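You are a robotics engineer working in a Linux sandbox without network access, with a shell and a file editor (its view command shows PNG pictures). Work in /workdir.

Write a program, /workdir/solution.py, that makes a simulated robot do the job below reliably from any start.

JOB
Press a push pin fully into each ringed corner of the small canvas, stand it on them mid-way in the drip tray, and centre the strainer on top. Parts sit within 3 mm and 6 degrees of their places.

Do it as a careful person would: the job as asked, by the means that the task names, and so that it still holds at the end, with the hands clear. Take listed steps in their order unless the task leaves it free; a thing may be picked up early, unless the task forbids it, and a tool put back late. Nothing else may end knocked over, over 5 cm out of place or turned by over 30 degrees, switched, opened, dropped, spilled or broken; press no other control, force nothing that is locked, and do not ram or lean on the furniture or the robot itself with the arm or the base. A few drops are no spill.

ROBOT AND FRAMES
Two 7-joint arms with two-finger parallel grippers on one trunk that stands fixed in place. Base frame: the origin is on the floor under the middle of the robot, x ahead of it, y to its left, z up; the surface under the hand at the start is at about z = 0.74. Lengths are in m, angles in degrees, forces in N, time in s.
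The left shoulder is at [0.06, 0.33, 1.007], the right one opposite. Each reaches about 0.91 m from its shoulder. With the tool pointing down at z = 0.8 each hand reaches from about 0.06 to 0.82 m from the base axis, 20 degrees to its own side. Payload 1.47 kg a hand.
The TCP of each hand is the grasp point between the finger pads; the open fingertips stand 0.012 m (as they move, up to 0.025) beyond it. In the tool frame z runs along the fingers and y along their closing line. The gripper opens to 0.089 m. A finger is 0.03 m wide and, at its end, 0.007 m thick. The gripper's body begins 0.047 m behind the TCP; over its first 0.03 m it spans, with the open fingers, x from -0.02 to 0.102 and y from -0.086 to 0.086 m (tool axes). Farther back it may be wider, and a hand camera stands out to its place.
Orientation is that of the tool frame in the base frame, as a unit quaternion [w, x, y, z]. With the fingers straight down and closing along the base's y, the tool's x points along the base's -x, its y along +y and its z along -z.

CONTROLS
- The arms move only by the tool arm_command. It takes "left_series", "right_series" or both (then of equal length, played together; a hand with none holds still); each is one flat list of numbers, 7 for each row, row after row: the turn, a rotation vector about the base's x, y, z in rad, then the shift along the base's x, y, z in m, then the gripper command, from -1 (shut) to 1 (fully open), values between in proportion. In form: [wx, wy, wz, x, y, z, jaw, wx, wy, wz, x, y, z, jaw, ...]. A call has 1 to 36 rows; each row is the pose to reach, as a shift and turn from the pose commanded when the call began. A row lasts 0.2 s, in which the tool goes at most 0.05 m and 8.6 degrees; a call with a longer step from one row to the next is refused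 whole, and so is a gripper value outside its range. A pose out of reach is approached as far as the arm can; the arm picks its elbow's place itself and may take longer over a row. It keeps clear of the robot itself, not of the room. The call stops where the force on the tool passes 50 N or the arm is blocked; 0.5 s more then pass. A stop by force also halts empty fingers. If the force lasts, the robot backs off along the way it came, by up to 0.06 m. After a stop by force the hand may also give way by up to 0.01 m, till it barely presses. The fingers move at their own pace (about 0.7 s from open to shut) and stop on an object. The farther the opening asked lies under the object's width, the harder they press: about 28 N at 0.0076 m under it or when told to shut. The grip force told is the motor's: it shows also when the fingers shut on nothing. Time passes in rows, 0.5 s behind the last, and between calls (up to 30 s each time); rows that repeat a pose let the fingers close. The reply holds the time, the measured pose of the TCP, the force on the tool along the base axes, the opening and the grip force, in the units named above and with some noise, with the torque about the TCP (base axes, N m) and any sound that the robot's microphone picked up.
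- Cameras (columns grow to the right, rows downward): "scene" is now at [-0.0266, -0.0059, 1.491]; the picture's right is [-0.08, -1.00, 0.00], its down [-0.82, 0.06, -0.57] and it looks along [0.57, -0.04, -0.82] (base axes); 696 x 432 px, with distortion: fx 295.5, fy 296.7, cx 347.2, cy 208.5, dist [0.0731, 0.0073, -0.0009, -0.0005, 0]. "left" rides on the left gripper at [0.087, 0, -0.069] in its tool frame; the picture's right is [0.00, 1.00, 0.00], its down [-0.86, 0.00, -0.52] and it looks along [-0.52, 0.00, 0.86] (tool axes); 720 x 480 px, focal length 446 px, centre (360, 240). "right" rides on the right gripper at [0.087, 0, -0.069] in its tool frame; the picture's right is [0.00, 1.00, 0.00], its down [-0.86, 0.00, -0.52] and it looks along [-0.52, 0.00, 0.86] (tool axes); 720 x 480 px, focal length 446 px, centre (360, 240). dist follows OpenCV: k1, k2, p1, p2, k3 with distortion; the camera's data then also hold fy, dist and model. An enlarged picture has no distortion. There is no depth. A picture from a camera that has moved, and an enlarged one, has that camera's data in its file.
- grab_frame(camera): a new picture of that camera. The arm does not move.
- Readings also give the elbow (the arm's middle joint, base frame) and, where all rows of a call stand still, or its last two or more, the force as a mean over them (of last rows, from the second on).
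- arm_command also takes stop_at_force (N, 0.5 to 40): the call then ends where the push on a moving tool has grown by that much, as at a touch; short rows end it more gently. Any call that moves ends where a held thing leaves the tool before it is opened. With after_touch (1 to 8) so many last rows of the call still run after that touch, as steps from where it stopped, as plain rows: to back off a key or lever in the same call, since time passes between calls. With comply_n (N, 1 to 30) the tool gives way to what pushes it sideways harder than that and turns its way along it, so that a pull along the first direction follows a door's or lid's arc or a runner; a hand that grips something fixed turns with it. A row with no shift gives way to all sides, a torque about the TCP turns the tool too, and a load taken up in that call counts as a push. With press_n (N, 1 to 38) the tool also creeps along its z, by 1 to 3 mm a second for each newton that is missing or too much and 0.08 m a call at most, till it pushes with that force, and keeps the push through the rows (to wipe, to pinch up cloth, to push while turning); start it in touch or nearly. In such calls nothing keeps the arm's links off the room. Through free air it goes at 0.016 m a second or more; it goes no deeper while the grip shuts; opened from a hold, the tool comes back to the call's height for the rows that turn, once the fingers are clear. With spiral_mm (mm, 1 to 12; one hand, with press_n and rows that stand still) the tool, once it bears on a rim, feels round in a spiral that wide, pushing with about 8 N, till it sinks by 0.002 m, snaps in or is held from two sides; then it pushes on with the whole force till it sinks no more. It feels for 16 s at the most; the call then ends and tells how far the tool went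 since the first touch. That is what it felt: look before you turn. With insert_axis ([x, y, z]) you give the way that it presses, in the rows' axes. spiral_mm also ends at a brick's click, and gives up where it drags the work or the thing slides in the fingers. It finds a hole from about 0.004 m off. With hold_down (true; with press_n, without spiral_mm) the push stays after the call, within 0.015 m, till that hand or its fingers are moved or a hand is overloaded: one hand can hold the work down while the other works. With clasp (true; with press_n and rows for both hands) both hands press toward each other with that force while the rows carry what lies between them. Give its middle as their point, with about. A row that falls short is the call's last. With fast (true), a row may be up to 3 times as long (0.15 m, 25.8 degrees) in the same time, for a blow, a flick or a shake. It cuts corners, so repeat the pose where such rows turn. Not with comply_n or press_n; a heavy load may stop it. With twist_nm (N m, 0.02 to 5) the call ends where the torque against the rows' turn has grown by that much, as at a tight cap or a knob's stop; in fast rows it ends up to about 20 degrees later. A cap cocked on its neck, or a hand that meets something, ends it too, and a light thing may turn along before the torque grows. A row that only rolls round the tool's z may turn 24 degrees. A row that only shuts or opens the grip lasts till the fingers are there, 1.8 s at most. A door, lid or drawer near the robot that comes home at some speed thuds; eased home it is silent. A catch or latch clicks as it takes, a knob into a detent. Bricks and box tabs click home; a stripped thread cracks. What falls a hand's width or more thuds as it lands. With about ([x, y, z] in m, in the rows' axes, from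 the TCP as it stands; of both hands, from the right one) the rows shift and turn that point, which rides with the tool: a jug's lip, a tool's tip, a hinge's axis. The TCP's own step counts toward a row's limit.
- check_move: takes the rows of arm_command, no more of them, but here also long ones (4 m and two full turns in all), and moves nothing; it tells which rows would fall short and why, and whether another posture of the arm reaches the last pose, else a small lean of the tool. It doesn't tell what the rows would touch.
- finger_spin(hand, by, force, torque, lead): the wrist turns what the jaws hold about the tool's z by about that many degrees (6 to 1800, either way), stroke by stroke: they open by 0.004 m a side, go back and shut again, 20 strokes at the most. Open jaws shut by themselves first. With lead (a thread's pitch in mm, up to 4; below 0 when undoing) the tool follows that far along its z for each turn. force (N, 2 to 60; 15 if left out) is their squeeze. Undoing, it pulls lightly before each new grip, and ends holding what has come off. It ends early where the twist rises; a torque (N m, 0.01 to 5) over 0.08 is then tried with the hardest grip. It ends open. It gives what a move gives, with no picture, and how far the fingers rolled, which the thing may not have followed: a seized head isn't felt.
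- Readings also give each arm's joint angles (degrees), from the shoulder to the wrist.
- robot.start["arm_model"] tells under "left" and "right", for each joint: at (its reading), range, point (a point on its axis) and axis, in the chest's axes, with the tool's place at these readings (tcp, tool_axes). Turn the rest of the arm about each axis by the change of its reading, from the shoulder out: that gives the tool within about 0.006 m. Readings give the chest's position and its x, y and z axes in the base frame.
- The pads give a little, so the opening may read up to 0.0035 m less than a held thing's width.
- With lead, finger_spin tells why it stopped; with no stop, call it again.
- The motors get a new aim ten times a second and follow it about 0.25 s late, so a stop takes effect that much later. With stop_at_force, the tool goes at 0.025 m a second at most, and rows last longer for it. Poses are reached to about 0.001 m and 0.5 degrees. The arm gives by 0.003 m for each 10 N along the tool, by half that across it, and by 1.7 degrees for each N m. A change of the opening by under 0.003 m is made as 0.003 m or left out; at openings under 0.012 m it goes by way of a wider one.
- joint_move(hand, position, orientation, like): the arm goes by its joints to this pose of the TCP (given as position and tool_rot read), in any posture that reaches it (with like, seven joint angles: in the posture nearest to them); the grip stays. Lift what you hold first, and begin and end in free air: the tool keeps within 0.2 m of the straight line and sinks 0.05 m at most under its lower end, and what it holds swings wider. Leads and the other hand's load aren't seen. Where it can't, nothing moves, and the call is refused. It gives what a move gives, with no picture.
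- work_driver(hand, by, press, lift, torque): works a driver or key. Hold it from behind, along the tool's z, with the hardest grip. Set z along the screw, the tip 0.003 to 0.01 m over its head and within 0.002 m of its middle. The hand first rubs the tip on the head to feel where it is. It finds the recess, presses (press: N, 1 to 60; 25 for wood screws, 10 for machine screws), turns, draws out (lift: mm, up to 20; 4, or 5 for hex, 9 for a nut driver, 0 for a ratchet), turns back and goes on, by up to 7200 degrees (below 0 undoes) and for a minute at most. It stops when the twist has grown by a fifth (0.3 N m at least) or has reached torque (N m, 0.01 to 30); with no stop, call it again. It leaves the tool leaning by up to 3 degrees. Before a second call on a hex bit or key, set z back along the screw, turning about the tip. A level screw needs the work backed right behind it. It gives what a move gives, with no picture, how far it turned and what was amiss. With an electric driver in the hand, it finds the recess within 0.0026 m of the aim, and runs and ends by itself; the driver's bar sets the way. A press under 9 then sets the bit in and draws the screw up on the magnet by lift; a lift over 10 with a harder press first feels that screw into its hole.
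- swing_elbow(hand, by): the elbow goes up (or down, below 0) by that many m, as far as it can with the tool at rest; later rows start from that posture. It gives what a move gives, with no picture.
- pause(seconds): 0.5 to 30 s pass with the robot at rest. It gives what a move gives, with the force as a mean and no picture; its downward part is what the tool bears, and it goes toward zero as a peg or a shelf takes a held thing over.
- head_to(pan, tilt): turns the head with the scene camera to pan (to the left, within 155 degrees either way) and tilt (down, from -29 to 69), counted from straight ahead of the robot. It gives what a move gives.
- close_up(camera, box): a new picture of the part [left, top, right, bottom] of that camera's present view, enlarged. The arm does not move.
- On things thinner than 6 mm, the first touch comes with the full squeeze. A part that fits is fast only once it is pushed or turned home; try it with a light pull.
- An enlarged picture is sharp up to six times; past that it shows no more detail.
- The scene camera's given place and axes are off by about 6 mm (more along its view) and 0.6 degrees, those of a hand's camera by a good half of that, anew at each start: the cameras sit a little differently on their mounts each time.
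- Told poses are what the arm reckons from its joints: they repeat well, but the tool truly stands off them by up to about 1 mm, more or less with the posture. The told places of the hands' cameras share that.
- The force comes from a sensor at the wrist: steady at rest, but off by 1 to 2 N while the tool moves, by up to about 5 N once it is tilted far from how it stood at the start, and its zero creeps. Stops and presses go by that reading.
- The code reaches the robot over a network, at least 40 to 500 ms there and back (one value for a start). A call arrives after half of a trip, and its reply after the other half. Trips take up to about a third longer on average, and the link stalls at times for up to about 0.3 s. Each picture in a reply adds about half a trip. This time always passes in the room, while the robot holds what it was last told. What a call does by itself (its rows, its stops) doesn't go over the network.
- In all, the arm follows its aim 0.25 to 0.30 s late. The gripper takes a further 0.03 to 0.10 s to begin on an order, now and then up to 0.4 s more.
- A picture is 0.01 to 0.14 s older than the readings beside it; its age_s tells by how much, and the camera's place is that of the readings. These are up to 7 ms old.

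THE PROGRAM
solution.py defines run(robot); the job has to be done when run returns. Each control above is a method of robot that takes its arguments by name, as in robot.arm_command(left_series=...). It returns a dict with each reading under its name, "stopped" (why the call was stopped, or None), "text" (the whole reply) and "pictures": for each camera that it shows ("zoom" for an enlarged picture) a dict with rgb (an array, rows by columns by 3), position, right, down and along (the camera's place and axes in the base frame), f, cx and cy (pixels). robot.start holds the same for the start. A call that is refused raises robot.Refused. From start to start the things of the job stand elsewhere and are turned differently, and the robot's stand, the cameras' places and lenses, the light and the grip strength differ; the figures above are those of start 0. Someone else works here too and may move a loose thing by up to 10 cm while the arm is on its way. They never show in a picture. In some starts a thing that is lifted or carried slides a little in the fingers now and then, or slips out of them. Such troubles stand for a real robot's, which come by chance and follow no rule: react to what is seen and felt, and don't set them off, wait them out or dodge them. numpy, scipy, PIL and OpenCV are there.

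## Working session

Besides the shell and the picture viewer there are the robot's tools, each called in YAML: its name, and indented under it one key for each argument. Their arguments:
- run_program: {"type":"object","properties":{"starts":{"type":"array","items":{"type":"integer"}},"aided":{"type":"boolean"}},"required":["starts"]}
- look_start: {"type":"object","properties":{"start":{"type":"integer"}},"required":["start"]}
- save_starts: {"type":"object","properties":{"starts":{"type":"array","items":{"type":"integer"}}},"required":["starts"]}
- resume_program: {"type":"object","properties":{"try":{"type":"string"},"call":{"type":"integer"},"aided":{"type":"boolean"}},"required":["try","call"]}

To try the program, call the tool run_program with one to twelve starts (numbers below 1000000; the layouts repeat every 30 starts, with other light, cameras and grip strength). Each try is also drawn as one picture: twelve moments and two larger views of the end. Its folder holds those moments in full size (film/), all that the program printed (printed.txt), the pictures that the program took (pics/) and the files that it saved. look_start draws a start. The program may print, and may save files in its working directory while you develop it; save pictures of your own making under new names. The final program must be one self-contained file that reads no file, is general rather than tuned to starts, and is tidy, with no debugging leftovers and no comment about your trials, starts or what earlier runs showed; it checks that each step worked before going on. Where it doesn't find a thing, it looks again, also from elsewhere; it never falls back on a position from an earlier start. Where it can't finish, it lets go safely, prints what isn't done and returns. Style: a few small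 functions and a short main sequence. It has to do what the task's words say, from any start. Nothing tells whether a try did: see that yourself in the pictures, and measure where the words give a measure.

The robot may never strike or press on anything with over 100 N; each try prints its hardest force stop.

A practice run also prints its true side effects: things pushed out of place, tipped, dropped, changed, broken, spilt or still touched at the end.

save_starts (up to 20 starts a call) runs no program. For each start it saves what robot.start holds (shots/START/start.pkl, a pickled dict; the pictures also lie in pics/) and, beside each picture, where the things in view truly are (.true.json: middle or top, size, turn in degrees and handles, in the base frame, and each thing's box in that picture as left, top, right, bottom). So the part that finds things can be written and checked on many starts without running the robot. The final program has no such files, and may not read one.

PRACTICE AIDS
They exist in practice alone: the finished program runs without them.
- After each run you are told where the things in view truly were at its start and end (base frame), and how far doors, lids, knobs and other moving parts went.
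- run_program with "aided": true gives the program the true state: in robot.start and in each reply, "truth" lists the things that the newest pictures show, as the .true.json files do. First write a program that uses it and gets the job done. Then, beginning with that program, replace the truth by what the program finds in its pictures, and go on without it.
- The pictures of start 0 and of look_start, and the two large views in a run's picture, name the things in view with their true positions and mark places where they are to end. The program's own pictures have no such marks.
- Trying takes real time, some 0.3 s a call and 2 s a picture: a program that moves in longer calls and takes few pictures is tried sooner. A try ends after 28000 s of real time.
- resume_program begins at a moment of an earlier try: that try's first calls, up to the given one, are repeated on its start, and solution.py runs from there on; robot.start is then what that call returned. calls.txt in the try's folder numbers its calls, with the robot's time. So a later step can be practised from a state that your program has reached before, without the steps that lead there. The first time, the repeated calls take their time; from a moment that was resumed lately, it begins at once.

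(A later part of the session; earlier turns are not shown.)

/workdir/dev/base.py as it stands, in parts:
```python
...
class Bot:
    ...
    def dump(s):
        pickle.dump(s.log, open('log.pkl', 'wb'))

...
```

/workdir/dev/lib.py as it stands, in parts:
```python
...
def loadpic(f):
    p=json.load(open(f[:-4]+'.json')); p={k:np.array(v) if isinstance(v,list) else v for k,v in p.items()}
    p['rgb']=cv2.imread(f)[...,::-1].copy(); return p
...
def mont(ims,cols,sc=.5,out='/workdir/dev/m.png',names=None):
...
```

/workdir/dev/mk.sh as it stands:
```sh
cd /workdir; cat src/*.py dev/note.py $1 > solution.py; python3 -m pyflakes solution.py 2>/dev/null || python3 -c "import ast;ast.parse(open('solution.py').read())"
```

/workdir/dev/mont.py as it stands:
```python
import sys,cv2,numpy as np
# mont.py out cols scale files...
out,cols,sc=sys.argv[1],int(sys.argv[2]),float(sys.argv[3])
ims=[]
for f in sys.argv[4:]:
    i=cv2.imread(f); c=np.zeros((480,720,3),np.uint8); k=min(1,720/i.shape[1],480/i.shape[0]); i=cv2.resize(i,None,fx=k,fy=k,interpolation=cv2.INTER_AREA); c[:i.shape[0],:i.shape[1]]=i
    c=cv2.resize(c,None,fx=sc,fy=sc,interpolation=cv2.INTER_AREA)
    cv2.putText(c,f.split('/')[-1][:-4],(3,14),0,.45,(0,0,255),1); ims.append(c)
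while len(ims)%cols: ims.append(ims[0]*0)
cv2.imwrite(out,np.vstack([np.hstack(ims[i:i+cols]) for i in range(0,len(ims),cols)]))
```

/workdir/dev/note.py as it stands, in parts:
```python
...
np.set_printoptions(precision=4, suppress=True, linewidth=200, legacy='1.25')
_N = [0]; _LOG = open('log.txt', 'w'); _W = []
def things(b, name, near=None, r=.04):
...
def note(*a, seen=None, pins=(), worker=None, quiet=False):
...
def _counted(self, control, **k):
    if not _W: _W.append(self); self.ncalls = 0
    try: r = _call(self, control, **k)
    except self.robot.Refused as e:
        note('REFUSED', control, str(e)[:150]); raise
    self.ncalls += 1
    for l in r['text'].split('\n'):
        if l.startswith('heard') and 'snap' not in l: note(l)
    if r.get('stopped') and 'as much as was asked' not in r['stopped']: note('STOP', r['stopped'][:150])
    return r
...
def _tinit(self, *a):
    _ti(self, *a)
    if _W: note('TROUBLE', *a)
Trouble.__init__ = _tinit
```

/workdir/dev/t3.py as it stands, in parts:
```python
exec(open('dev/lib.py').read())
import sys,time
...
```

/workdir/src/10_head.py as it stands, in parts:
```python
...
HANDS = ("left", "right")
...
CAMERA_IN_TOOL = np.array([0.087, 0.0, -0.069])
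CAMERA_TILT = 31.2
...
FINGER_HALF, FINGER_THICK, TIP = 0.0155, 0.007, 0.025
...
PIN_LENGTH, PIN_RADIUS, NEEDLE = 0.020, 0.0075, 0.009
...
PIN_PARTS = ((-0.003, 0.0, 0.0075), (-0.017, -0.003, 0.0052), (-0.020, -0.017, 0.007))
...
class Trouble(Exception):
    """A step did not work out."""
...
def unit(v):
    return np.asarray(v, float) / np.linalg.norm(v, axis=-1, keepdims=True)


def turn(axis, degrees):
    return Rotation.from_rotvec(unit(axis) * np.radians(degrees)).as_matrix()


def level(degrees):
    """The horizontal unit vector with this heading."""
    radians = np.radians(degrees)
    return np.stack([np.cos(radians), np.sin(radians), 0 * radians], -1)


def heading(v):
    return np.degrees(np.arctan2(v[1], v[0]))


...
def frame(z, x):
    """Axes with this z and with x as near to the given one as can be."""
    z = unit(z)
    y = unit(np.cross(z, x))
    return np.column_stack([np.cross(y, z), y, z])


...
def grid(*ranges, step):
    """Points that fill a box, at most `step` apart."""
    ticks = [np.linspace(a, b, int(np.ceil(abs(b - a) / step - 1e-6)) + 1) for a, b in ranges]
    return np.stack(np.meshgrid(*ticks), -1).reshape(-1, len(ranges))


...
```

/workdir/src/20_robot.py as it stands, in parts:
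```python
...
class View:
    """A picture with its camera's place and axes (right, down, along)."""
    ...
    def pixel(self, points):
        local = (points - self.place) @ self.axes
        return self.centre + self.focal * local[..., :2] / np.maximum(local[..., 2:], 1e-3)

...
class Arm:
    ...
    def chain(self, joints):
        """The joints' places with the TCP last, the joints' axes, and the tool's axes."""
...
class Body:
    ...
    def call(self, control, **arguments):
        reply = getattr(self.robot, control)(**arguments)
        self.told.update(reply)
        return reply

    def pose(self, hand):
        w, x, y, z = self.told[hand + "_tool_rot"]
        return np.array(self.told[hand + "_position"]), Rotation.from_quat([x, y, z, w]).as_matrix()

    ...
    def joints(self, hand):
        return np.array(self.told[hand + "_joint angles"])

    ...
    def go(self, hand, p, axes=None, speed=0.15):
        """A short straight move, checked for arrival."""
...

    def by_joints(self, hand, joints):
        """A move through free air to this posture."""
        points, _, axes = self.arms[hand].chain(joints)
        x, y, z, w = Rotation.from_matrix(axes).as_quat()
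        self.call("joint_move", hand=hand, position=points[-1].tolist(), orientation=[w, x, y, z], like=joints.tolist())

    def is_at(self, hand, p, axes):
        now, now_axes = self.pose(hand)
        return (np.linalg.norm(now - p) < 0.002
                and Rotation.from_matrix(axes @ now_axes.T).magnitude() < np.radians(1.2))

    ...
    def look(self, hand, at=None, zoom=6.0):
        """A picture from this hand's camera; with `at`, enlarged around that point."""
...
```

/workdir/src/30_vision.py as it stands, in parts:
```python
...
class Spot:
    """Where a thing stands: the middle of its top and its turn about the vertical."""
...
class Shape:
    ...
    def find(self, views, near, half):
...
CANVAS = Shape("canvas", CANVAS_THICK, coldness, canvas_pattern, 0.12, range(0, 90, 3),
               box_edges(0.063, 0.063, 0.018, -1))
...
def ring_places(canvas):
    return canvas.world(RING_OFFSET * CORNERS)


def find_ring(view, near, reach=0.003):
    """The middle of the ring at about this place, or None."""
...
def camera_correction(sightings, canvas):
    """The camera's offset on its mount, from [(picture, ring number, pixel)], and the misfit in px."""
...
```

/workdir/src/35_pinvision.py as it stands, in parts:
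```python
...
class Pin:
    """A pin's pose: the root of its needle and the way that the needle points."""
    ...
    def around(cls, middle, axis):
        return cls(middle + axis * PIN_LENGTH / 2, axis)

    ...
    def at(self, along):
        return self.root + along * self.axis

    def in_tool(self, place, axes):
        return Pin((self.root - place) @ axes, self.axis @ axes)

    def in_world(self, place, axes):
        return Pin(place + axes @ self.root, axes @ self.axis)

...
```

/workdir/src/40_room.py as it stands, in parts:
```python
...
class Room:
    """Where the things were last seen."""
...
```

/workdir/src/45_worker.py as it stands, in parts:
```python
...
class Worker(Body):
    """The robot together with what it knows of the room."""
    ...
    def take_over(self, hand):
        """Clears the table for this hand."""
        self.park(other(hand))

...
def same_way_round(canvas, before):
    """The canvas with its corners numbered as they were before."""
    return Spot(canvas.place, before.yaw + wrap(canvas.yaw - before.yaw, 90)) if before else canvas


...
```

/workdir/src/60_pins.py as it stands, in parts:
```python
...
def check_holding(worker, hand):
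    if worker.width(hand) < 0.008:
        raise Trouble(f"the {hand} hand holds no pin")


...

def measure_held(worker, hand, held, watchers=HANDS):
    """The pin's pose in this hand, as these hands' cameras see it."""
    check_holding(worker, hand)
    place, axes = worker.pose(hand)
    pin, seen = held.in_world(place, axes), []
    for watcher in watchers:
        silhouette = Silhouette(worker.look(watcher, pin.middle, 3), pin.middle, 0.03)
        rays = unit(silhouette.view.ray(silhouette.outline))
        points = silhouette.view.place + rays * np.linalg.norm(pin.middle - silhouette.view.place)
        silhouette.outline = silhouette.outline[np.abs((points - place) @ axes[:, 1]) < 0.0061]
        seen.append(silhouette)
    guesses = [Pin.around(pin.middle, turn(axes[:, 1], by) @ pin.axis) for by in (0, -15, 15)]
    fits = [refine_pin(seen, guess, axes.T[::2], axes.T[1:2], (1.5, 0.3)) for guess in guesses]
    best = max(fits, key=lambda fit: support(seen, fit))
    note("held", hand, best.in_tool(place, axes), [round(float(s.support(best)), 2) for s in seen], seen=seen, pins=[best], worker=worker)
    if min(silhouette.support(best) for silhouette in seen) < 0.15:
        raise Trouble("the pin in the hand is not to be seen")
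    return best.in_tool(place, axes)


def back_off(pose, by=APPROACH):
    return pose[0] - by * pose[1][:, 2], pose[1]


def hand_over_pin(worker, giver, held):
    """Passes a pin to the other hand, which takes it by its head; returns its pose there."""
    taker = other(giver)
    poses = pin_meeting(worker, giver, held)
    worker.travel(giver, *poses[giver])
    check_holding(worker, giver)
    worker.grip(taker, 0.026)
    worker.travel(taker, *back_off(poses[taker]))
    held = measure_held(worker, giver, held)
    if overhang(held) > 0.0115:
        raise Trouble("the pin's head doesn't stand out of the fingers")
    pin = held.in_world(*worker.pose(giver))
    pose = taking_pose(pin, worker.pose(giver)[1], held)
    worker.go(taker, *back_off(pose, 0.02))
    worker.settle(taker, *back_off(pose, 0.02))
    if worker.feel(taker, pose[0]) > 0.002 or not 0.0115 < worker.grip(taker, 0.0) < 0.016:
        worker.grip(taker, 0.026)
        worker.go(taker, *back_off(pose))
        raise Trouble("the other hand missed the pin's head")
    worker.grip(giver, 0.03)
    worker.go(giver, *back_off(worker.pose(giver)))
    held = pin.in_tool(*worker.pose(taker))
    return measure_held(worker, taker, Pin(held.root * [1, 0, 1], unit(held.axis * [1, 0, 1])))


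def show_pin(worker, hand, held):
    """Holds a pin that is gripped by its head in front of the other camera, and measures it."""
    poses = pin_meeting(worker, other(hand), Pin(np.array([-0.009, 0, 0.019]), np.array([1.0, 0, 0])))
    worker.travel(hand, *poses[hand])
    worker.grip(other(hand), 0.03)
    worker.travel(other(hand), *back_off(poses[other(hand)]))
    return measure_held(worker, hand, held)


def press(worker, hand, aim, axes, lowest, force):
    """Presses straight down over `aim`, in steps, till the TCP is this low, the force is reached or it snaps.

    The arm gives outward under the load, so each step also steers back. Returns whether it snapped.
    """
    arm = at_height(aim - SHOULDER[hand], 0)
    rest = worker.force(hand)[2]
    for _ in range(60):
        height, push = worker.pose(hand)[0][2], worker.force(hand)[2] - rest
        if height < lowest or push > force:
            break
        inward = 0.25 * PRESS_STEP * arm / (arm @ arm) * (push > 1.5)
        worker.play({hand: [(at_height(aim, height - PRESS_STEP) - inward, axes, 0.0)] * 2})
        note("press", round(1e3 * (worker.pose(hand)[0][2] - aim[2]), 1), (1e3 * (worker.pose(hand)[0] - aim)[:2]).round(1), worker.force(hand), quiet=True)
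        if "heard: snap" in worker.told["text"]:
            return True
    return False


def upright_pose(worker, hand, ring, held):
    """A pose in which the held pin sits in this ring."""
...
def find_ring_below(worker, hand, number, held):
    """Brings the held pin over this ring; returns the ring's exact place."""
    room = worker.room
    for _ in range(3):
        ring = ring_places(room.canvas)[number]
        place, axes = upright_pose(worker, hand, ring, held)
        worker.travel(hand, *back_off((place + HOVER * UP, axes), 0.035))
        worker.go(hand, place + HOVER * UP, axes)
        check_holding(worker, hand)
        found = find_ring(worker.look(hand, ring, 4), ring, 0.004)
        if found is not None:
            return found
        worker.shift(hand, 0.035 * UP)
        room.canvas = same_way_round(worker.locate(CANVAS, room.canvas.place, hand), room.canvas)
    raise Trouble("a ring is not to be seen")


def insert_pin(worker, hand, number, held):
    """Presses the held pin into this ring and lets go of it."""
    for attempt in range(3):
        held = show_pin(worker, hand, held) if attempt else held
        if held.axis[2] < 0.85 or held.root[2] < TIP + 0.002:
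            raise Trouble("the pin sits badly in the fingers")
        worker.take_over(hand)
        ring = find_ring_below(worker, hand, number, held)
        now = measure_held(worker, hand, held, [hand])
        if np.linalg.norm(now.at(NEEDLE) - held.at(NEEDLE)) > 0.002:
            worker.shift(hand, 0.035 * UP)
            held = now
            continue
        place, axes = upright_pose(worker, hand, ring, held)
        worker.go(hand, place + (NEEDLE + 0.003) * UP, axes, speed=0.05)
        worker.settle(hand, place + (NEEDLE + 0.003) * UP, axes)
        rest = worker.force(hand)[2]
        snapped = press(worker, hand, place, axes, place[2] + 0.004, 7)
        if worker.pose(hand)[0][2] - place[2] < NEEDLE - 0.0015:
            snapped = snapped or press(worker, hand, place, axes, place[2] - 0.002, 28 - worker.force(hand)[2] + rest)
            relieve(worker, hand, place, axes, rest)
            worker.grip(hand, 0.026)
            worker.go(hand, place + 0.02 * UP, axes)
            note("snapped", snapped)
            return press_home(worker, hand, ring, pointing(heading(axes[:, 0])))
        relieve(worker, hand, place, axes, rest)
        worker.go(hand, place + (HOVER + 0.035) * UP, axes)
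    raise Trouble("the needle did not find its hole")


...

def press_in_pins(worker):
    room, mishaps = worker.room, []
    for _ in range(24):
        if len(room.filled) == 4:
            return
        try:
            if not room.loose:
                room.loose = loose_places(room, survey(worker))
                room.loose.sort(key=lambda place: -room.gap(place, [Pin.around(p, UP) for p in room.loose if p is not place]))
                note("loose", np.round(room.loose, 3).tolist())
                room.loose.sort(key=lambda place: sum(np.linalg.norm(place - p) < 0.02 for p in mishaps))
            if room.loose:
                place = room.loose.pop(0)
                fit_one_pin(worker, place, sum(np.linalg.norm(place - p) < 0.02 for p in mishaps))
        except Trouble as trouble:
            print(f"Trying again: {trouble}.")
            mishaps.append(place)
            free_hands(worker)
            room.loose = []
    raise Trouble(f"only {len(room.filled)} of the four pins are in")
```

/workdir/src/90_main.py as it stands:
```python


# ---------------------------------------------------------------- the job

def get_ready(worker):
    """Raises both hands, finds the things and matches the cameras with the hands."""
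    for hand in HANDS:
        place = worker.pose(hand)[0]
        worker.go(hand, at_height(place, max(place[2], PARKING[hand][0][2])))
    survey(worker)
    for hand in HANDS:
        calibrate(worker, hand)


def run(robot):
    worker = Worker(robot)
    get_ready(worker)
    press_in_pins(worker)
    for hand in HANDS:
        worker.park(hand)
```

```bash
cd /workdir; wc -l solution.py; grep -v " press " runs/014_start9/log.txt | head -44 | cut -c1-200; R=runs/014_start9; python3 dev/mont.py dev/m.png 2 0.45 $(ls $R/note*.jpg | head -10)
```

```text
1424 solution.py
[38 72s] loose [[0.696, 0.148, 0.75], [0.625, -0.048, 0.75], [0.662, 0.047, 0.75], [0.626, 0.13, 0.75]]
[42 83s] grasp left collar 15.8 Pin([685.5 148.  751.5],[-1.    0.    0.03]) 0
[51 97s] REFUSED joint_move it found no way there; nothing moved
[51 97s] REFUSED joint_move it found no way there; nothing moved
[52 99s] REFUSED joint_move it found no way there; nothing moved
[53 101s] REFUSED joint_move it found no way there; nothing moved
[61 116s] held left Pin([-8.2 -0.  17.5],[ 1.    0.   -0.06]) [0.3, 0.3] err [ 0.3  0.8 -1.3] dtilt 3.3 #1
[69 123s] held right Pin([-2.4 -0.  36.5],[-0.41 -0.    0.91]) [0.18, 0.19] err [ 0.8  2.5 -1.9] dtilt -17.1 #2
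[80 135s] held right Pin([-16.7  -0.   55.1],[-0.11 -0.    0.99]) [0.27] err [ -2.1  -4.7 -25.9] dtilt -3.8 #3
[86 143s] held right Pin([-14.    0.   54.1],[ 0.09 -0.    1.  ]) [0.05, 0.14] err [  0.8   4.  -24.4] dtilt 8.2 #4
[86 143s] TROUBLE the pin in the hand is not to be seen
[102 169s] loose [[0.672, 0.102, 0.75], [0.626, -0.048, 0.75], [0.663, 0.047, 0.75], [0.626, 0.13, 0.75]]
[106 180s] grasp left collar 15.8 Pin([662.8 105.9 751.5],[-0.94  0.34  0.03]) 0
[124 207s] held left Pin([-8.5  0.  18.8],[ 1.   -0.   -0.05]) [0.23, 0.27] err [ 0.4  1.3 -1.5] dtilt 2.0 #5
[133 216s] held right Pin([ 0.  -0.  34.4],[ 0.02 -0.    1.  ]) [0.45, 0.34] err [ 0.4  1.6 -1.6] dtilt 3.0 #6
[138 223s] held right Pin([-31.   -0.   72.9],[0.02 0.   1.  ]) [0.28] #7
[141 229s] TROUBLE the left hand finds no free way
[156 251s] loose [[0.657, 0.088, 0.75], [0.626, -0.049, 0.75], [0.663, 0.047, 0.75], [0.626, 0.13, 0.75]]
[160 262s] grasp left collar 15.8 Pin([647.5  86.9 751.5],[-0.98 -0.19  0.03]) 0
[177 287s] held left Pin([-8.7  0.  18.3],[ 1.    0.   -0.04]) [0.27, 0.35] err [ 0.2  1.2 -0.8] dtilt 1.3 #8
[187 299s] held right Pin([-0.6 -0.  35. ],[-0.01  0.    1.  ]) [0.4, 0.31] err [ 0.2  1.2 -1.1] dtilt 1.1 #9
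[192 306s] held right Pin([-16.7  -0.   62.8],[0.71 0.   0.71]) [0.23] err [-15.9 -12.4 -30.6] dtilt 43.5 #10
[198 314s] held right Pin([-4.1 -0.  43.9],[0.98 0.   0.18]) [0.06, 0.11] err [ -0.    3.7 -17.1] dtilt 81.9 #11
[198 314s] TROUBLE the pin in the hand is not to be seen
[215 340s] loose [[0.673, 0.104, 0.75], [0.625, -0.048, 0.75], [0.663, 0.047, 0.75], [0.626, 0.13, 0.75]]
[220 352s] grasp right collar 15.8 Pin([622.7 -38.8 747.5],[-0.3   0.95  0.03]) 0
[230 365s] REFUSED joint_move it found no way there; nothing moved
[230 365s] REFUSED joint_move it found no way there; nothing moved
[231 366s] REFUSED joint_move it found no way there; nothing moved
[232 367s] REFUSED joint_move it found no way there; nothing moved
[240 379s] held right Pin([-9.5 -0.  17.4],[ 1.   -0.    0.01]) [0.32, 0.38] err [0.6 1.5 0.7] dtilt 0.2 #12
[250 390s] held left Pin([-0.2 -0.  33.9],[-0.06  0.    1.  ]) [0.29, 0.28] err [0.9 0.2 0.4] dtilt -3.0 #13
[255 398s] held left Pin([ 8.7 -0.  20.1],[-0.57  0.    0.82]) [0.28] err [12.1 -5.1 14.2] dtilt 28.7 #14
[261 406s] held left Pin([-2.9  0.  27.7],[-0.81  0.    0.59]) [0.37, 0.1] err [1.2 2.4 4.9] dtilt -34.7 #15
[261 406s] TROUBLE the pin in the hand is not to be seen
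[278 432s] loose [[0.674, 0.104, 0.75], [0.722, 0.146, 0.75], [0.663, 0.047, 0.75], [0.626, 0.131, 0.75]]
[282 442s] grasp left collar 15.8 Pin([711.6 145.  751.5],[-0.99 -0.11  0.03]) 0
[294 458s] REFUSED joint_move it found no way there; nothing moved
[294 458s] REFUSED joint_move it found no way there; nothing moved
[295 460s] REFUSED joint_move it found no way there; nothing moved
[296 462s] REFUSED joint_move it found no way there; nothing moved
[304 475s] held left Pin([-9.2  0.  19.1],[ 1.   -0.   -0.04]) [0.3, 0.31] err [-0.   1.  -1.8] dtilt 3.2 #16
[312 483s] held right Pin([ 0.2 -0.  34.1],[0.01 0.   1.  ]) [0.29, 0.24] err [ 1.1  0.5 -1.7] dtilt 3.6 #17
[317 490s] held right Pin([-23.8   0.   61.7],[-0.3   0.    0.96]) [0.25] err [-17.7 -14.5 -29.6] dtilt 12.4 #18
```

View /workdir/dev/m.png

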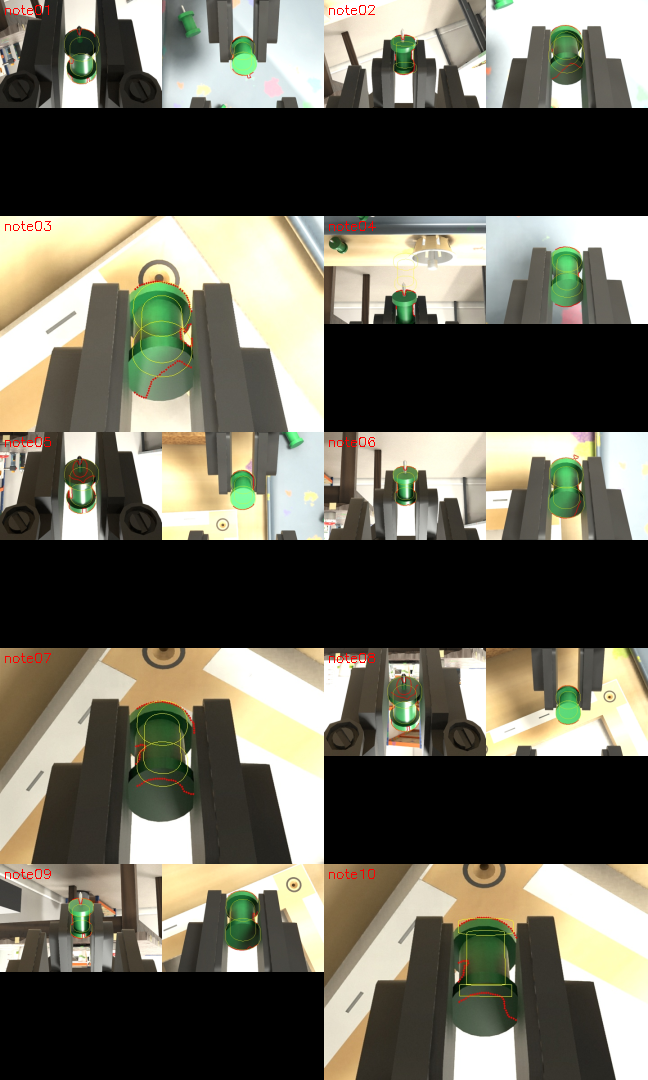

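```bash
cd /workdir; wc -l src/*.py; ls runs/014_start9/pics | head -70 | grep json | tr '\n' ' '; cat runs/014_start9/pics/$(ls runs/014_start9/pics | grep zoom.json | sed -n 5p); grep -c . runs/014_start9/calls.txt; grep -E "held|TROUB" runs/014_start9/log.txt | sed -n 22,60p | cut -c1-130
```

```text
  118 src/10_head.py
  207 src/20_robot.py
  202 src/30_vision.py
  164 src/35_pinvision.py
   91 src/40_room.py
  154 src/45_worker.py
   68 src/50_grasp.py
  355 src/60_pins.py
   20 src/90_main.py
 1379 total
000_left.json 000_right.json 000_scene.json 006_right.json 009_right.json 013_left.json 015_left.json 018_left.json 020_left.json 023_left.json 026_left.json 030_right.json 032_right.json 035_right.json 038_right.json 040_right.json 043_right.json 046_left.json 049_left.json 052_zoom.json 054_zoom.json 060_zoom.json 082_zoom.json 083_zoom.json 091_zoom.json 092_zoom.json 097_zoom.json 100_right.json 1015_zoom.json 1016_zoom.json 1023_zoom.json 1024_zoom.json 1028_zoom.json 1029_zoom.json 1034_zoom.json {"position": [0.5839, 0.0297, 1.0108], "right": [0.9405, -0.0007, 0.3398], "down": [0.0819, -0.97, -0.2285], "along": [0.3298, 0.2428, -0.9123], "f": 1338.2, "cx": 354.0, "cy": 279.0, "age_s": 0.019}1192
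[317 490s] held right Pin([-23.8   0.   61.7],[-0.3   0.    0.96]) [0.25] err [-17.7 -14.5 -29.6] dtilt 12.4 #18
[323 498s] held right Pin([-6.6 -0.  40.6],[0.98 0.   0.2 ]) [0.06, 0.13] err [  1.2   0.2 -17.2] dtilt 81.5 #19
[323 498s] TROUBLE the pin in the hand is not to be seen
[362 559s] held right Pin([-8.1 -0.  18.1],[ 1.   -0.    0.01]) [0.3, 0.17] err [-0.5  1.5  0.7] dtilt 0.1 #20
[372 568s] held left Pin([ 1.7 -0.  35.2],[0.11 0.   0.99]) [0.15, 0.44] err [0.5 1.1 1.1] dtilt 5.9 #21
[377 576s] held left Pin([-0.7 -0.  44.6],[0.72 0.   0.7 ]) [0.22] err [ -2.8   3.3 -10.2] dtilt 33.5 #22
[383 584s] held left Pin([ 8.5  0.  29.8],[0.98 0.   0.22]) [0.19, 0.17] err [ 1.3 -0.5  3.3] dtilt 76.3 #23
[383 584s] TROUBLE the pin sits badly in the fingers
[421 642s] held left Pin([-8.3  0.  17.4],[ 1.   -0.   -0.07]) [0.15, 0.22] err [ 0.5  1.6 -1.6] dtilt 4.1 #24
[428 649s] held right Pin([-0.8 -0.  34.9],[-0.02  0.    1.  ]) [0.48, 0.32] err [-0.3  1.  -1.8] dtilt 2.7 #25
[433 656s] held right Pin([-1.7 -0.  32.5],[-0.62 -0.    0.79]) [0.3] err [ 1.4  1.2 -0.3] dtilt 33.8 #26
[439 664s] held right Pin([-0.8 -0.  34.8],[-0.02  0.    1.  ]) [0.51, 0.3] err [ 0.2  1.3 -1.2] dtilt 2.9 #27
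[444 671s] held right Pin([ 1.3 -0.  29.2],[-0.62 -0.    0.78]) [0.29] err [3.6 3.2 3.5] dtilt 34.7 #28
[450 679s] held right Pin([-1.1 -0.  35. ],[-0.02 -0.    1.  ]) [0.51, 0.32] err [-0.3  0.5 -1.3] dtilt 2.8 #29
[455 686s] held right Pin([-4.4 -0.  36. ],[-0.6 -0.   0.8]) [0.28] err [ 0.7  0.4 -2.6] dtilt 32.7 #30
[456 688s] TROUBLE the needle did not find its hole
[513 774s] held left Pin([-9.  -0.  17.3],[ 1.    0.   -0.06]) [0.15, 0.29] err [ 0.3  0.6 -0.5] dtilt 3.5 #31
[523 783s] held right Pin([-0.6  0.  33.5],[-0.01  0.    1.  ]) [0.4, 0.2] err [ 0.4  0.9 -0.9] dtilt 2.0 #32
[528 790s] held right Pin([-27.3   0.   65.2],[-0.23  0.    0.97]) [0.29] err [-19.7 -14.6 -33.8] dtilt 9.5 #33
[534 798s] held right Pin([ 7.3  0.  26.3],[1.   0.   0.07]) [0.09, 0.21] err [0.4 0.9 2.2] dtilt 89.3 #34
[534 798s] TROUBLE the pin in the hand is not to be seen
[570 859s] held left Pin([-10.2   0.   19.1],[ 1.   -0.   -0.06]) [0.27, 0.35] err [ 0.4  0.7 -1.3] dtilt 2.2 #35
[580 869s] held right Pin([-0.8  0.  33.3],[0.05 0.   1.  ]) [0.31, 0.27] err [ 0.8  0.9 -1.3] dtilt 5.3 #36
[585 876s] held right Pin([-25.8   0.   62.1],[-0.14  0.    0.99]) [0.33] err [-20.6 -15.5 -28.8] dtilt 5.0 #37
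[588 882s] TROUBLE the left hand finds no free way
[607 914s] TROUBLE the fingers don't fit round a pin
[660 998s] held right Pin([-8.   0.  18.6],[ 1.   -0.    0.02]) [0.29, 0.29] err [0.2 0.9 0.3] dtilt -1.8 #38
[668 1006s] held left Pin([ 0.5  0.  35.7],[-0.04 -0.    1.  ]) [0.26, 0.34] err [ 0.4  0.3 -0. ] dtilt -4.1 #39
[673 1014s] held left Pin([-1.3  0.  35.9],[-0.42 -0.    0.91]) [0.23] err [ 1.4 -0.2 -1.1] dtilt 18.9 #40
[679 1022s] held left Pin([ 0.5  0.  35.8],[-0.04 -0.    1.  ]) [0.23, 0.26] err [0.8 0.2 0.4] dtilt -3.4 #41
[684 1029s] held left Pin([14.5  0.  14. ],[-0.61 -0.    0.79]) [0.24] err [16.7 -8.7 21.4] dtilt 30.9 #42
[690 1037s] held left Pin([ 5.1  0.  27.9],[-0.26 -0.    0.97]) [0.5, 0.08] err [ 1.   1.4 10.7] dtilt -15.8 #43
[690 1037s] TROUBLE the pin in the hand is not to be seen
[728 1091s] held left Pin([-8.7 -0.  18.2],[ 1.    0.   -0.03]) [0.18, 0.25] err [ 0.   0.7 -1.1] dtilt 1.7 #44
[738 1100s] held right Pin([ 0.2 -0.  35.2],[ 0.02 -0.    1.  ]) [0.49, 0.33] err [ 0.3  1.2 -1.4] dtilt 2.6 #45
[743 1107s] held right Pin([-16.8  -0.   63.2],[ 0.71 -0.    0.71]) [0.27] err [-16.7 -13.  -30.6] dtilt 41.3 #46
[749 1115s] held right Pin([-3.9 -0.  43.8],[ 1.   -0.    0.09]) [0.06, 0.14] err [  0.6   4.  -16.9] dtilt 86.8 #47
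[749 1115s] TROUBLE the pin in the hand is not to be seen
[810 1209s] held right Pin([-9.   0.  21.3],[ 0.98 -0.   -0.18]) [0.36, 0.38] err [0.2 1.1 0.6] dtilt 0.4 #48
```

```bash
cd /workdir; cat > src/37_held.py <<'EOF'


def visible_edges(view, pin, side):
    """Points on the edges that a pin shows between two pads that close along `side`, and their tangents."""
    axes = frame(pin.axis, np.cross(side, pin.axis))
    circle = level(np.arange(5, 360, 10.0)) @ axes.T
    points = [pin.at(along) + radius * circle for *ends, radius in PIN_PARTS for along in ends]
    tangents = [np.cross(pin.axis, circle)] * len(points)
    start, end, waist = PIN_PARTS[1]
    points += [pin.at(np.linspace(start, end, 12)[:, None]) + sign * waist * side for sign in (-1, 1)]
    points, tangents = np.vstack(points), np.vstack(tangents + [pin.axis] * 24)
    sights = (points[:, None] + np.linspace(0.0005, 0.025, 50)[:, None] * unit(view.place - pin.middle) - pin.root) @ axes
    hidden = np.any([(a < sights[..., 2]) & (sights[..., 2] < b) & (np.hypot(sights[..., 0], sights[..., 1]) < radius - 1e-4)
                     for a, b, radius in PIN_PARTS], (0, 2))
    shown = ~hidden & (np.abs((points - pin.root) @ side) < 0.0065)
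    return points[shown], tangents[shown]


def edge_strengths(view, blur):
    """For twelve directions in the picture, how sharply the colour changes across them (0 to 1)."""
    colours = cv2.GaussianBlur(np.log(view.rgb + 12), None, blur)
    down, right = np.gradient(colours, axis=(0, 1))
    steps = [blur * np.linalg.norm(x * down - y * right, axis=2) for x, y, _ in level(np.arange(12) * 15.0)]
    return np.array([step / (step + 0.08) for step in steps]) - 0.5 * np.min(steps, 0) / (np.min(steps, 0) + 0.08)


def match_held(views, pin, side):
    """Slides and turns a pin between two pads till its edges match the pictures; returns it and the match.

    The first view is that of the holding hand. Another hand's view may be a little off to the side.
    """
    plane = np.array([pin.axis, np.cross(side, pin.axis)])
    for reach, step, swing_range, blur in ((0.007, 0.0005, 30, 0.0003), (0.0008, 0.0002, 4, 0.00015)):
        shifts = grid((-reach, reach), (-reach, reach), step=step)
        turns = np.linspace(-swing_range, swing_range, 21)
        scores = -(shifts ** 2).sum(1) * 600 - (turns[:, None] / 150) ** 2
        for view in views:
            points, tangents = visible_edges(view, pin, side)
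            strengths = edge_strengths(view, blur * view.focal / np.linalg.norm(pin.middle - view.place))
            ways = np.rint(heading((view.pixel(points + 1e-4 * tangents) - view.pixel(points)).T) / 15).astype(int) % 12
            turned = np.array([pin.middle + (points - pin.middle) @ turn(side, by).T for by in turns])
            u, v = np.moveaxis(np.rint(view.pixel(turned[:, None] + (shifts @ plane)[:, None])).astype(int), -1, 0)
            rows, columns = strengths.shape[1:]
            scores += np.max([strengths[ways, v.clip(0, rows - 1), (u + aside).clip(0, columns - 1)].mean(2)
                              for aside in (range(-4, 5, 4) if view is views[0] else range(-16, 17, 4))], 0) / len(views)
        k, m = np.unravel_index(scores.argmax(), scores.shape)
        pin = Pin.around(pin.middle + shifts[m] @ plane, turn(side, turns[k]) @ pin.axis)
    return pin, scores.max()
EOF
cat > dev/t7.py <<'EOF'
exec(open('dev/lib.py').read())
import time,re,os
D='runs/014_start9/pics/'
F=sorted([f for f in os.listdir(D) if f.endswith('png')],key=lambda f:int(f.split('_')[0]))
corr={}
cv=Spot(np.array([.502,-.023,.757]),3)
for h,L in (('left',[20,23,26]),('right',[35,38,40])):
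    S=[]
    for n in L:
        p=loadpic(f'{D}{n:03d}_{h}.png'); v=View(p); c=same_way_round(CANVAS.find([v],cv.place,.03),cv)
        S+=[(p,i,v.pixel(r)) for i,r in enumerate(find_ring(v,r) for r in ring_places(c)) if r is not None]
    corr[h],e=camera_correction(S,cv); print(h,len(S),e)
def tool(p):
    t=np.radians(CAMERA_TILT); z=np.cos(t)*p['along']-np.sin(t)*p['down']; R=frame(z,np.cross(p['right'],z))
    return p['position']-R@CAMERA_IN_TOOL,R
Z=[(int(f.split('_')[0]),json.load(open(D+f[:-3]+'json')),f) for f in F if 'zoom' in f]
Z=[z for z in Z if abs(z[1]['f']-1338)<8]
def draw(v,pin,side):
    im=np.ascontiguousarray(np.clip(255*(v.rgb/255)**.7,0,255).astype(np.uint8))
    for q in v.pixel(visible_edges(v,pin,side)[0]): cv2.circle(im,tuple(int(x) for x in q),2,(255,0,0),-1)
    c=v.pixel(pin.middle).astype(int).clip([130,170],[590,310]); return im[c[1]-170:c[1]+170,c[0]-130:c[0]+130]
ims=[];last=None;i=0
while i<len(Z) and Z[i][0]<1100:
    n,j,f=Z[i]
    pair=i+1<len(Z) and Z[i+1][0]==n+1
    P=[loadpic(D+f)]+([loadpic(D+Z[i+1][2])] if pair else []); i+=len(P)
    if pair:
        T=[tool(p) for p in P]; V=[View(p,corr[h]) for p,h in zip(P,HANDS)]
        best=None
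        for k in (0,1):
            for g in (Pin(np.array([-.0085,0,.0185]),np.array([1.,0,0])),Pin(np.array([.0085,0,.0185]),np.array([-1.,0,0])),Pin(np.array([0,0,.0345]),np.array([0,0,1.]))):
                w=g.in_world(*T[k]); o=w.in_tool(*T[1-k]).middle
                e=np.hypot(o[0],o[2]-.085)
                if (g.axis[2]>.5)==(abs(o[2]-.085)<.02 and abs(w.axis@T[1-k][1][:,2])<.5) and (g.axis[2]>.5 or w.axis@T[1-k][1][:,2]>.8) and (best is None or e<best[0]): best=(e,k,g)
        if best is None or best[0]>.03: continue
        _,k,g=best; V=[V[k],V[1-k]]; T=T[k]; last=HANDS[k]
    else:
        T=tool(P[0]); V=[View(P[0],corr[last])]; g=Pin(np.array([0,0,.0345]),np.array([0,0,1.]))
    t0=time.time(); out=f'{n} {last} '
    for vs in ([V,V[:1]] if pair else [V]):
        pin,sc=match_held(vs,g.in_world(*T),T[1][:,1]); h=pin.in_tool(*T)
        out+=f"| {len(vs)}v x{h.root[0]*1e3:5.1f} z{h.root[2]*1e3:5.1f} a{np.degrees(np.arctan2(h.axis[0],h.axis[2])):6.1f} s{sc:.2f} "
        if vs is V: ims+=[draw(v,pin,T[1][:,1]) for v in V]
    print(out,round(time.time()-t0,1))
mont(ims[:24],8,.6)
EOF
python3 dev/t7.py
```

```text
left 12 0.2034735072519995
right 12 0.039963984486988874
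82 left | 2v x -6.2 z 15.7 a  90.4 s0.55 | 1v x -7.2 z 16.2 a  91.2 s0.61  3.0
91 right | 2v x -1.2 z 35.5 a  -2.6 s0.57 | 1v x -1.4 z 35.7 a  -2.6 s0.57  2.6
104 right | 1v x -1.0 z 35.0 a  -3.8 s0.54  0.7
110 right | 2v x -1.5 z 35.7 a  -2.6 s0.51 | 1v x -0.1 z 33.7 a  -5.0 s0.53  2.4
154 left | 2v x -6.5 z 17.2 a  90.4 s0.57 | 1v x -8.3 z 18.6 a  90.0 s0.62  2.5
164 right | 2v x -1.4 z 34.5 a  -2.2 s0.58 | 1v x -0.9 z 34.1 a  -1.8 s0.60  2.0
170 right | 1v x -0.9 z 34.1 a  -1.8 s0.63  0.6
212 left | 2v x -6.5 z 16.2 a  90.4 s0.56 | 1v x -7.6 z 17.1 a  90.0 s0.60  2.0
223 right | 2v x -1.6 z 35.2 a  -2.2 s0.57 | 1v x -1.5 z 35.3 a  -2.2 s0.62  2.0
230 right | 1v x -1.5 z 35.3 a  -2.2 s0.64  0.6
235 right | 2v x -1.6 z 35.4 a  -2.2 s0.41 | 1v x -0.9 z 34.4 a  -2.6 s0.57  2.3
285 right | 2v x -8.3 z 17.5 a  88.6 s0.53 | 1v x -7.4 z 16.8 a  89.2 s0.62  2.3
295 left | 2v x  1.5 z 31.7 a  -1.2 s0.57 | 1v x  0.1 z 33.3 a  -0.8 s0.61  2.1
301 left | 1v x -0.3 z 33.7 a  -0.4 s0.59  0.6
307 left | 2v x  1.0 z 32.0 a  -1.2 s0.60 | 1v x -0.2 z 33.6 a  -0.8 s0.61  1.9
357 left | 2v x -7.5 z 17.5 a  88.4 s0.49 | 1v x -8.6 z 18.4 a  88.0 s0.56  2.1
365 right | 2v x -0.7 z 34.2 a  -1.8 s0.50 | 1v x -0.9 z 34.3 a  -2.2 s0.50  3.0
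371 right | 1v x -0.8 z 34.1 a  -3.0 s0.53  0.7
377 right | 2v x -0.9 z 34.2 a  -2.2 s0.45 | 1v x -0.1 z 33.0 a  -4.6 s0.47  2.5
418 right | 2v x -6.3 z 17.7 a  91.6 s0.48 | 1v x -7.9 z 19.0 a  90.4 s0.55  2.4
428 left | 2v x  1.4 z 33.7 a  -0.4 s0.51 | 1v x  0.5 z 35.1 a   1.6 s0.52  2.6
434 left | 1v x  1.5 z 33.4 a  -2.4 s0.54  0.8
439 left | 2v x  1.5 z 33.7 a  -1.2 s0.51 | 1v x  0.3 z 34.9 a  -1.6 s0.54  2.8
479 left | 2v x -6.3 z 15.9 a  89.6 s0.51 | 1v x -8.5 z 17.6 a  89.6 s0.59  2.5
486 right | 2v x -1.9 z 35.0 a  -4.0 s0.56 | 1v x -0.6 z 33.7 a  -4.2 s0.58  2.5
493 right | 1v x -1.8 z 34.9 a  -3.8 s0.61  1.2
498 right | 2v x -1.9 z 35.0 a  -4.2 s0.57 | 1v x -0.9 z 33.8 a  -4.4 s0.54  3.4
504 right | 1v x -1.8 z 34.7 a  -4.2 s0.61  0.7
509 right | 2v x -2.0 z 34.8 a  -4.2 s0.58 | 1v x -1.1 z 33.8 a  -4.4 s0.56  2.6
515 right | 1v x -2.0 z 34.8 a  -3.8 s0.63  0.8
575 left | 2v x -6.7 z 15.7 a  90.4 s0.48 | 1v x -9.3 z 17.9 a  89.6 s0.53  2.4
585 right | 2v x -1.3 z 33.8 a  -2.6 s0.57 | 1v x -1.4 z 33.9 a  -2.6 s0.55  2.5
591 right | 1v x -1.0 z 33.2 a  -3.4 s0.60  0.8
596 right | 2v x -1.5 z 33.6 a  -3.8 s0.40 | 1v x -0.5 z 32.7 a  -3.4 s0.55  2.4
634 left | 2v x -8.2 z 16.9 a  90.8 s0.57 | 1v x -8.6 z 17.1 a  91.2 s0.62  2.5
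644 right | 2v x -2.1 z 33.3 a  -1.8 s0.56 | 1v x -1.7 z 32.8 a  -2.2 s0.55  2.7
650 right | 1v x -1.4 z 32.4 a  -3.0 s0.58  0.8
726 right | 2v x -6.8 z 18.4 a  90.4 s0.56 | 1v x -6.3 z 18.0 a  90.4 s0.63  2.4
735 left | 2v x  2.2 z 33.3 a   1.2 s0.55 | 1v x -0.6 z 36.7 a   1.8 s0.58  2.4
741 left | 1v x  0.8 z 34.9 a   1.2 s0.56  0.8
746 left | 2v x  1.9 z 33.7 a   1.2 s0.59 | 1v x -0.1 z 36.1 a   2.0 s0.59  2.5
752 left | 1v x -0.3 z 36.2 a   1.8 s0.56  0.7
757 left | 2v x  1.9 z 33.5 a   1.2 s0.54 | 1v x  0.8 z 34.8 a   1.2 s0.60  2.4
796 left | 2v x -6.7 z 16.4 a  90.4 s0.59 | 1v x -7.5 z 17.1 a  89.6 s0.66  2.5
806 right | 2v x -1.0 z 35.2 a  -1.8 s0.61 | 1v x -0.0 z 34.2 a  -1.8 s0.63  2.7
812 right | 1v x  0.4 z 33.8 a  -1.6 s0.65  0.8
818 right | 2v x -0.6 z 34.8 a  -1.8 s0.43 | 1v x  0.2 z 33.7 a  -2.2 s0.59  2.4
880 right | 2v x -7.8 z 21.5 a 100.2 s0.51 | 1v x -6.5 z 20.2 a 100.8 s0.60  2.4
889 left | 2v x  1.6 z 32.5 a  -0.8 s0.53 | 1v x  0.2 z 34.2 a  -0.4 s0.56  2.4
895 left | 1v x  0.4 z 33.8 a  -0.8 s0.57  0.8
900 left | 2v x  1.1 z 33.0 a  -0.8 s0.57 | 1v x -0.9 z 35.3 a  -0.4 s0.60  2.3
907 left | 1v x -0.5 z 35.0 a  -0.0 s0.59  0.9
912 left | 2v x  0.9 z 32.8 a  -1.6 s0.56 | 1v x  0.2 z 33.9 a  -0.8 s0.59  2.5
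949 left | 2v x -7.5 z 15.7 a  94.6 s0.42 | 1v x-10.5 z 19.3 a  88.2 s0.44  2.4
1015 right | 2v x  8.6 z 22.5 a -98.4 s0.40 | 1v x  8.9 z 22.3 a -96.8 s0.40  2.4
1023 left | 2v x  1.8 z 31.8 a   0.2 s0.48 | 1v x  0.2 z 33.7 a   0.8 s0.51  2.0
1029 left | 1v x  1.2 z 31.8 a  -5.6 s0.51  0.6
1034 left | 2v x  1.8 z 31.3 a  -3.6 s0.45 | 1v x  0.4 z 33.7 a   2.0 s0.50  1.9
1098 left | 2v x -7.0 z 16.2 a  91.8 s0.58 | 1v x -8.6 z 17.5 a  91.6 s0.66  2.0
```

View /workdir/dev/m.png

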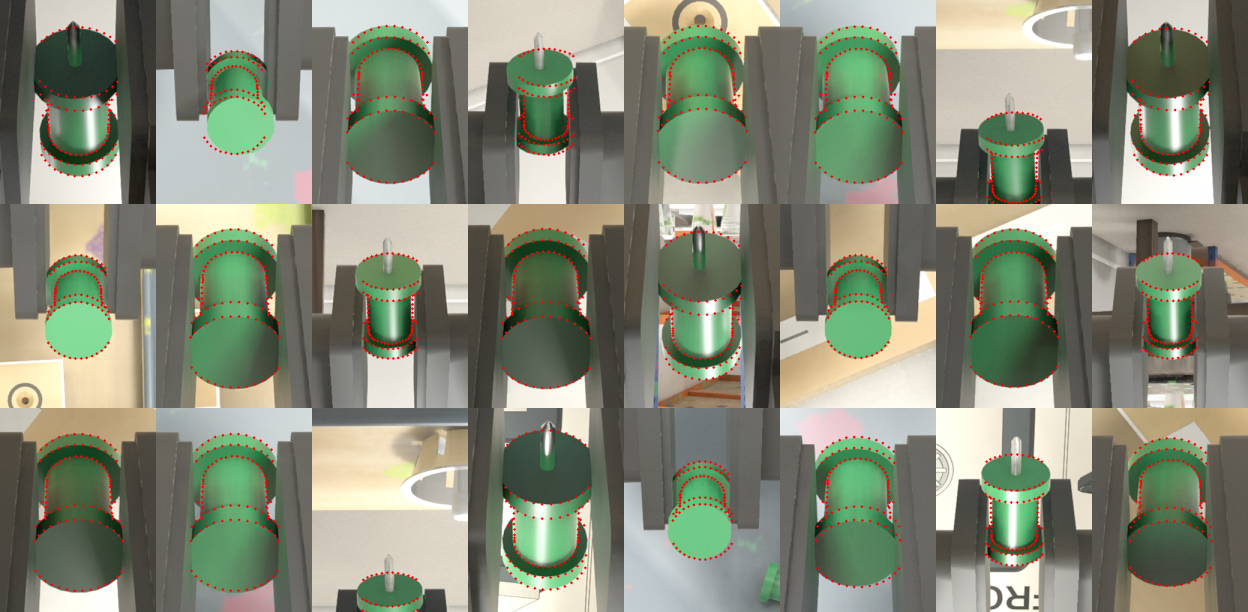

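```bash
cd /workdir; python3 - <<'EOF'
p='/workdir/src/60_pins.py'; s=open(p).read()
def cut(s,a,b,new=''):
    i=s.index(a); j=s.index(b,i); return s[:i]+new+s[j:]
s=cut(s,"def measure_held","def back_off",'''def measure_held(worker, hand, held, watchers=()):
    """The pin's pose in this hand, as its camera and those of the watchers see it."""
    check_holding(worker, hand)
    place, axes = worker.pose(hand)
    pin = Pin(held.root * [1, 0, 1], unit(held.axis * [1, 0, 1])).in_world(place, axes)
    views = [worker.look(camera, pin.middle, 3) for camera in (hand, *watchers)]
    for _ in range(2):
        pin, match = match_held(views, pin, axes[:, 1])
        note("held", hand, pin.in_tool(place, axes), round(match, 2), pins=[pin], worker=worker)
        if match > 0.42:
            break
    if match < 0.36:
        raise Trouble("the pin in the hand is not to be seen")
    return pin.in_tool(place, axes)


''')
s=cut(s,"def show_pin","def press(")
s=s.replace("    held = measure_held(worker, giver, held)\n","    held = measure_held(worker, giver, held, [taker])\n")
s=s.replace('''    held = pin.in_tool(*worker.pose(taker))
    return measure_held(worker, taker, Pin(held.root * [1, 0, 1], unit(held.axis * [1, 0, 1])))
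''','''    return pin.in_tool(*worker.pose(taker))
''')
s=cut(s,"def insert_pin","        place, axes = upright_pose(worker, hand, ring, held)\n        worker.go(hand, place + (NEEDLE",'''def insert_pin(worker, hand, number, held):
    """Presses the held pin into this ring and lets go of it."""
    worker.take_over(hand)
    for _ in range(3):
        ring = find_ring_below(worker, hand, number, held)
        held = measure_held(worker, hand, held)
        if held.axis[2] < 0.85 or held.root[2] < TIP + 0.002:
            raise Trouble("the pin sits badly in the fingers")
''')
s=s.replace('''    else:
        held = show_pin(worker, hand, held)
''','')
open(p,'w').write(s)
p='/workdir/src/20_robot.py'; s=open(p).read()
s=cut(s,"    def by_joints","    def is_at",'''    def by_joints(self, hand, joints):
        """A move through free air to this posture, in legs that turn no joint very far."""
        legs = int(np.abs(joints - self.joints(hand)).max() / 130) + 1
        for posture in np.linspace(self.joints(hand), joints, legs + 1)[1:]:
            points, _, axes = self.arms[hand].chain(posture)
            x, y, z, w = Rotation.from_matrix(axes).as_quat()
            self.call("joint_move", hand=hand, position=points[-1].tolist(), orientation=[w, x, y, z],
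                      like=posture.tolist())

''')
open(p,'w').write(s)
p='/workdir/src/37_held.py'; s=open(p).read()
s=s.replace("range(-4, 5, 4) if","range(-4, 5, 2) if")
open(p,'w').write(s)
p='/workdir/src/90_main.py'; s=open(p).read()
s=s.replace("    press_in_pins(worker)\n","    checkpoint(worker, 'ready')\n    press_in_pins(worker)\n    checkpoint(worker, 'pins')\n")
open(p,'w').write(s)
p='/workdir/dev/note.py'; s=open(p).read()
s=s.replace("note('REFUSED', control, str(e)[:150]); raise","note('REFUSED', control, str(e)[:150], k.get('hand'), self.joints(k.get('hand','left')).round(), np.round(k.get('like',0))); self.ncalls += 1; raise")
s=s.replace("    if _W: note('TROUBLE', *a)\n","    if _W: note('TROUBLE', *a)\n    _T[0] += 1\n    if _T[0] > MAXT: raise SystemExit('too many troubles')\n")
s=s.replace("_N = [0];","import time as _time\n_T0 = _time.time(); _T = [0]; MAXT = 2\n_N = [0];")
s=s.replace("""['time_s']:.0f}s]\"""","""['time_s']:.0f}s r{_time.time()-_T0:.0f}]\"""")
s+='''
def checkpoint(w, name):
    note('checkpoint', name)
    r = {k: ((v.place, v.yaw) if isinstance(v, Spot) else v) for k, v in vars(w.room).items()}
    _pk.dump((r, w.correction, w.opening, w.load), open(name + '.pkl', 'wb'))
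def restore(robot, path):
    w = Worker(robot)
    r, w.correction, w.opening, w.load = _pk.load(open(path, 'rb'))
    w.room = Room(**{k: (Spot(*v) if isinstance(v, tuple) else v) for k, v in r.items()})
    s = _pk.load(open('/workdir/shots/0/start.pkl', 'rb'))
    print([k for k in robot.start['pictures']])
    _W.append(w); w.ncalls = 0
    return w
'''
open(p,'w').write(s)
EOF
sh dev/mk.sh
```

```text
(no output)
```

run_program:
  starts: [9]
  aided: true

```text
start 9: the program ran to its end; ended at 427 s after 314 calls; force stops 0; side effects: none; picture: runs/015_start9/film.png
truly, at the start (base frame, m): small white canvas middle [0.502, -0.023, 0.748], turned 3.0 degrees; pouring strainer middle [0.738, -0.057, 0.757], turned 166.0 degrees; large push pin middle [0.624, 0.134, 0.751], turned 25.0 degrees; large push pin middle [0.691, 0.147, 0.751], turned 90.0 degrees; large push pin middle [0.624, -0.044, 0.747], turned 16.0 degrees; large push pin middle [0.666, 0.044, 0.751], turned -127.0 degrees; cork block middle [0.485, 0.147, 0.75], turned 0.0 degrees; canvas leaflet middle [0.617, 0.364, 0.873], turned -3.0 degrees; drip tray middle [0.705, 0.102, 0.747], turned 0.0 degrees
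truly, at the end (base frame, m): small white canvas middle [0.507, -0.025, 0.748], turned 5.0 degrees; pouring strainer middle [0.738, -0.057, 0.757], turned 166.0 degrees; large push pin middle [0.574, -0.082, 0.762], turned -96.0 degrees; large push pin middle [0.564, 0.041, 0.763], turned -42.0 degrees; large push pin middle [0.44, 0.031, 0.763], turned -93.0 degrees; large push pin middle [0.45, -0.092, 0.763], turned 29.0 degrees; canvas leaflet middle [0.617, 0.364, 0.873], turned -3.0 degrees; cork block middle [0.485, 0.147, 0.75], turned 0.0 degrees
```

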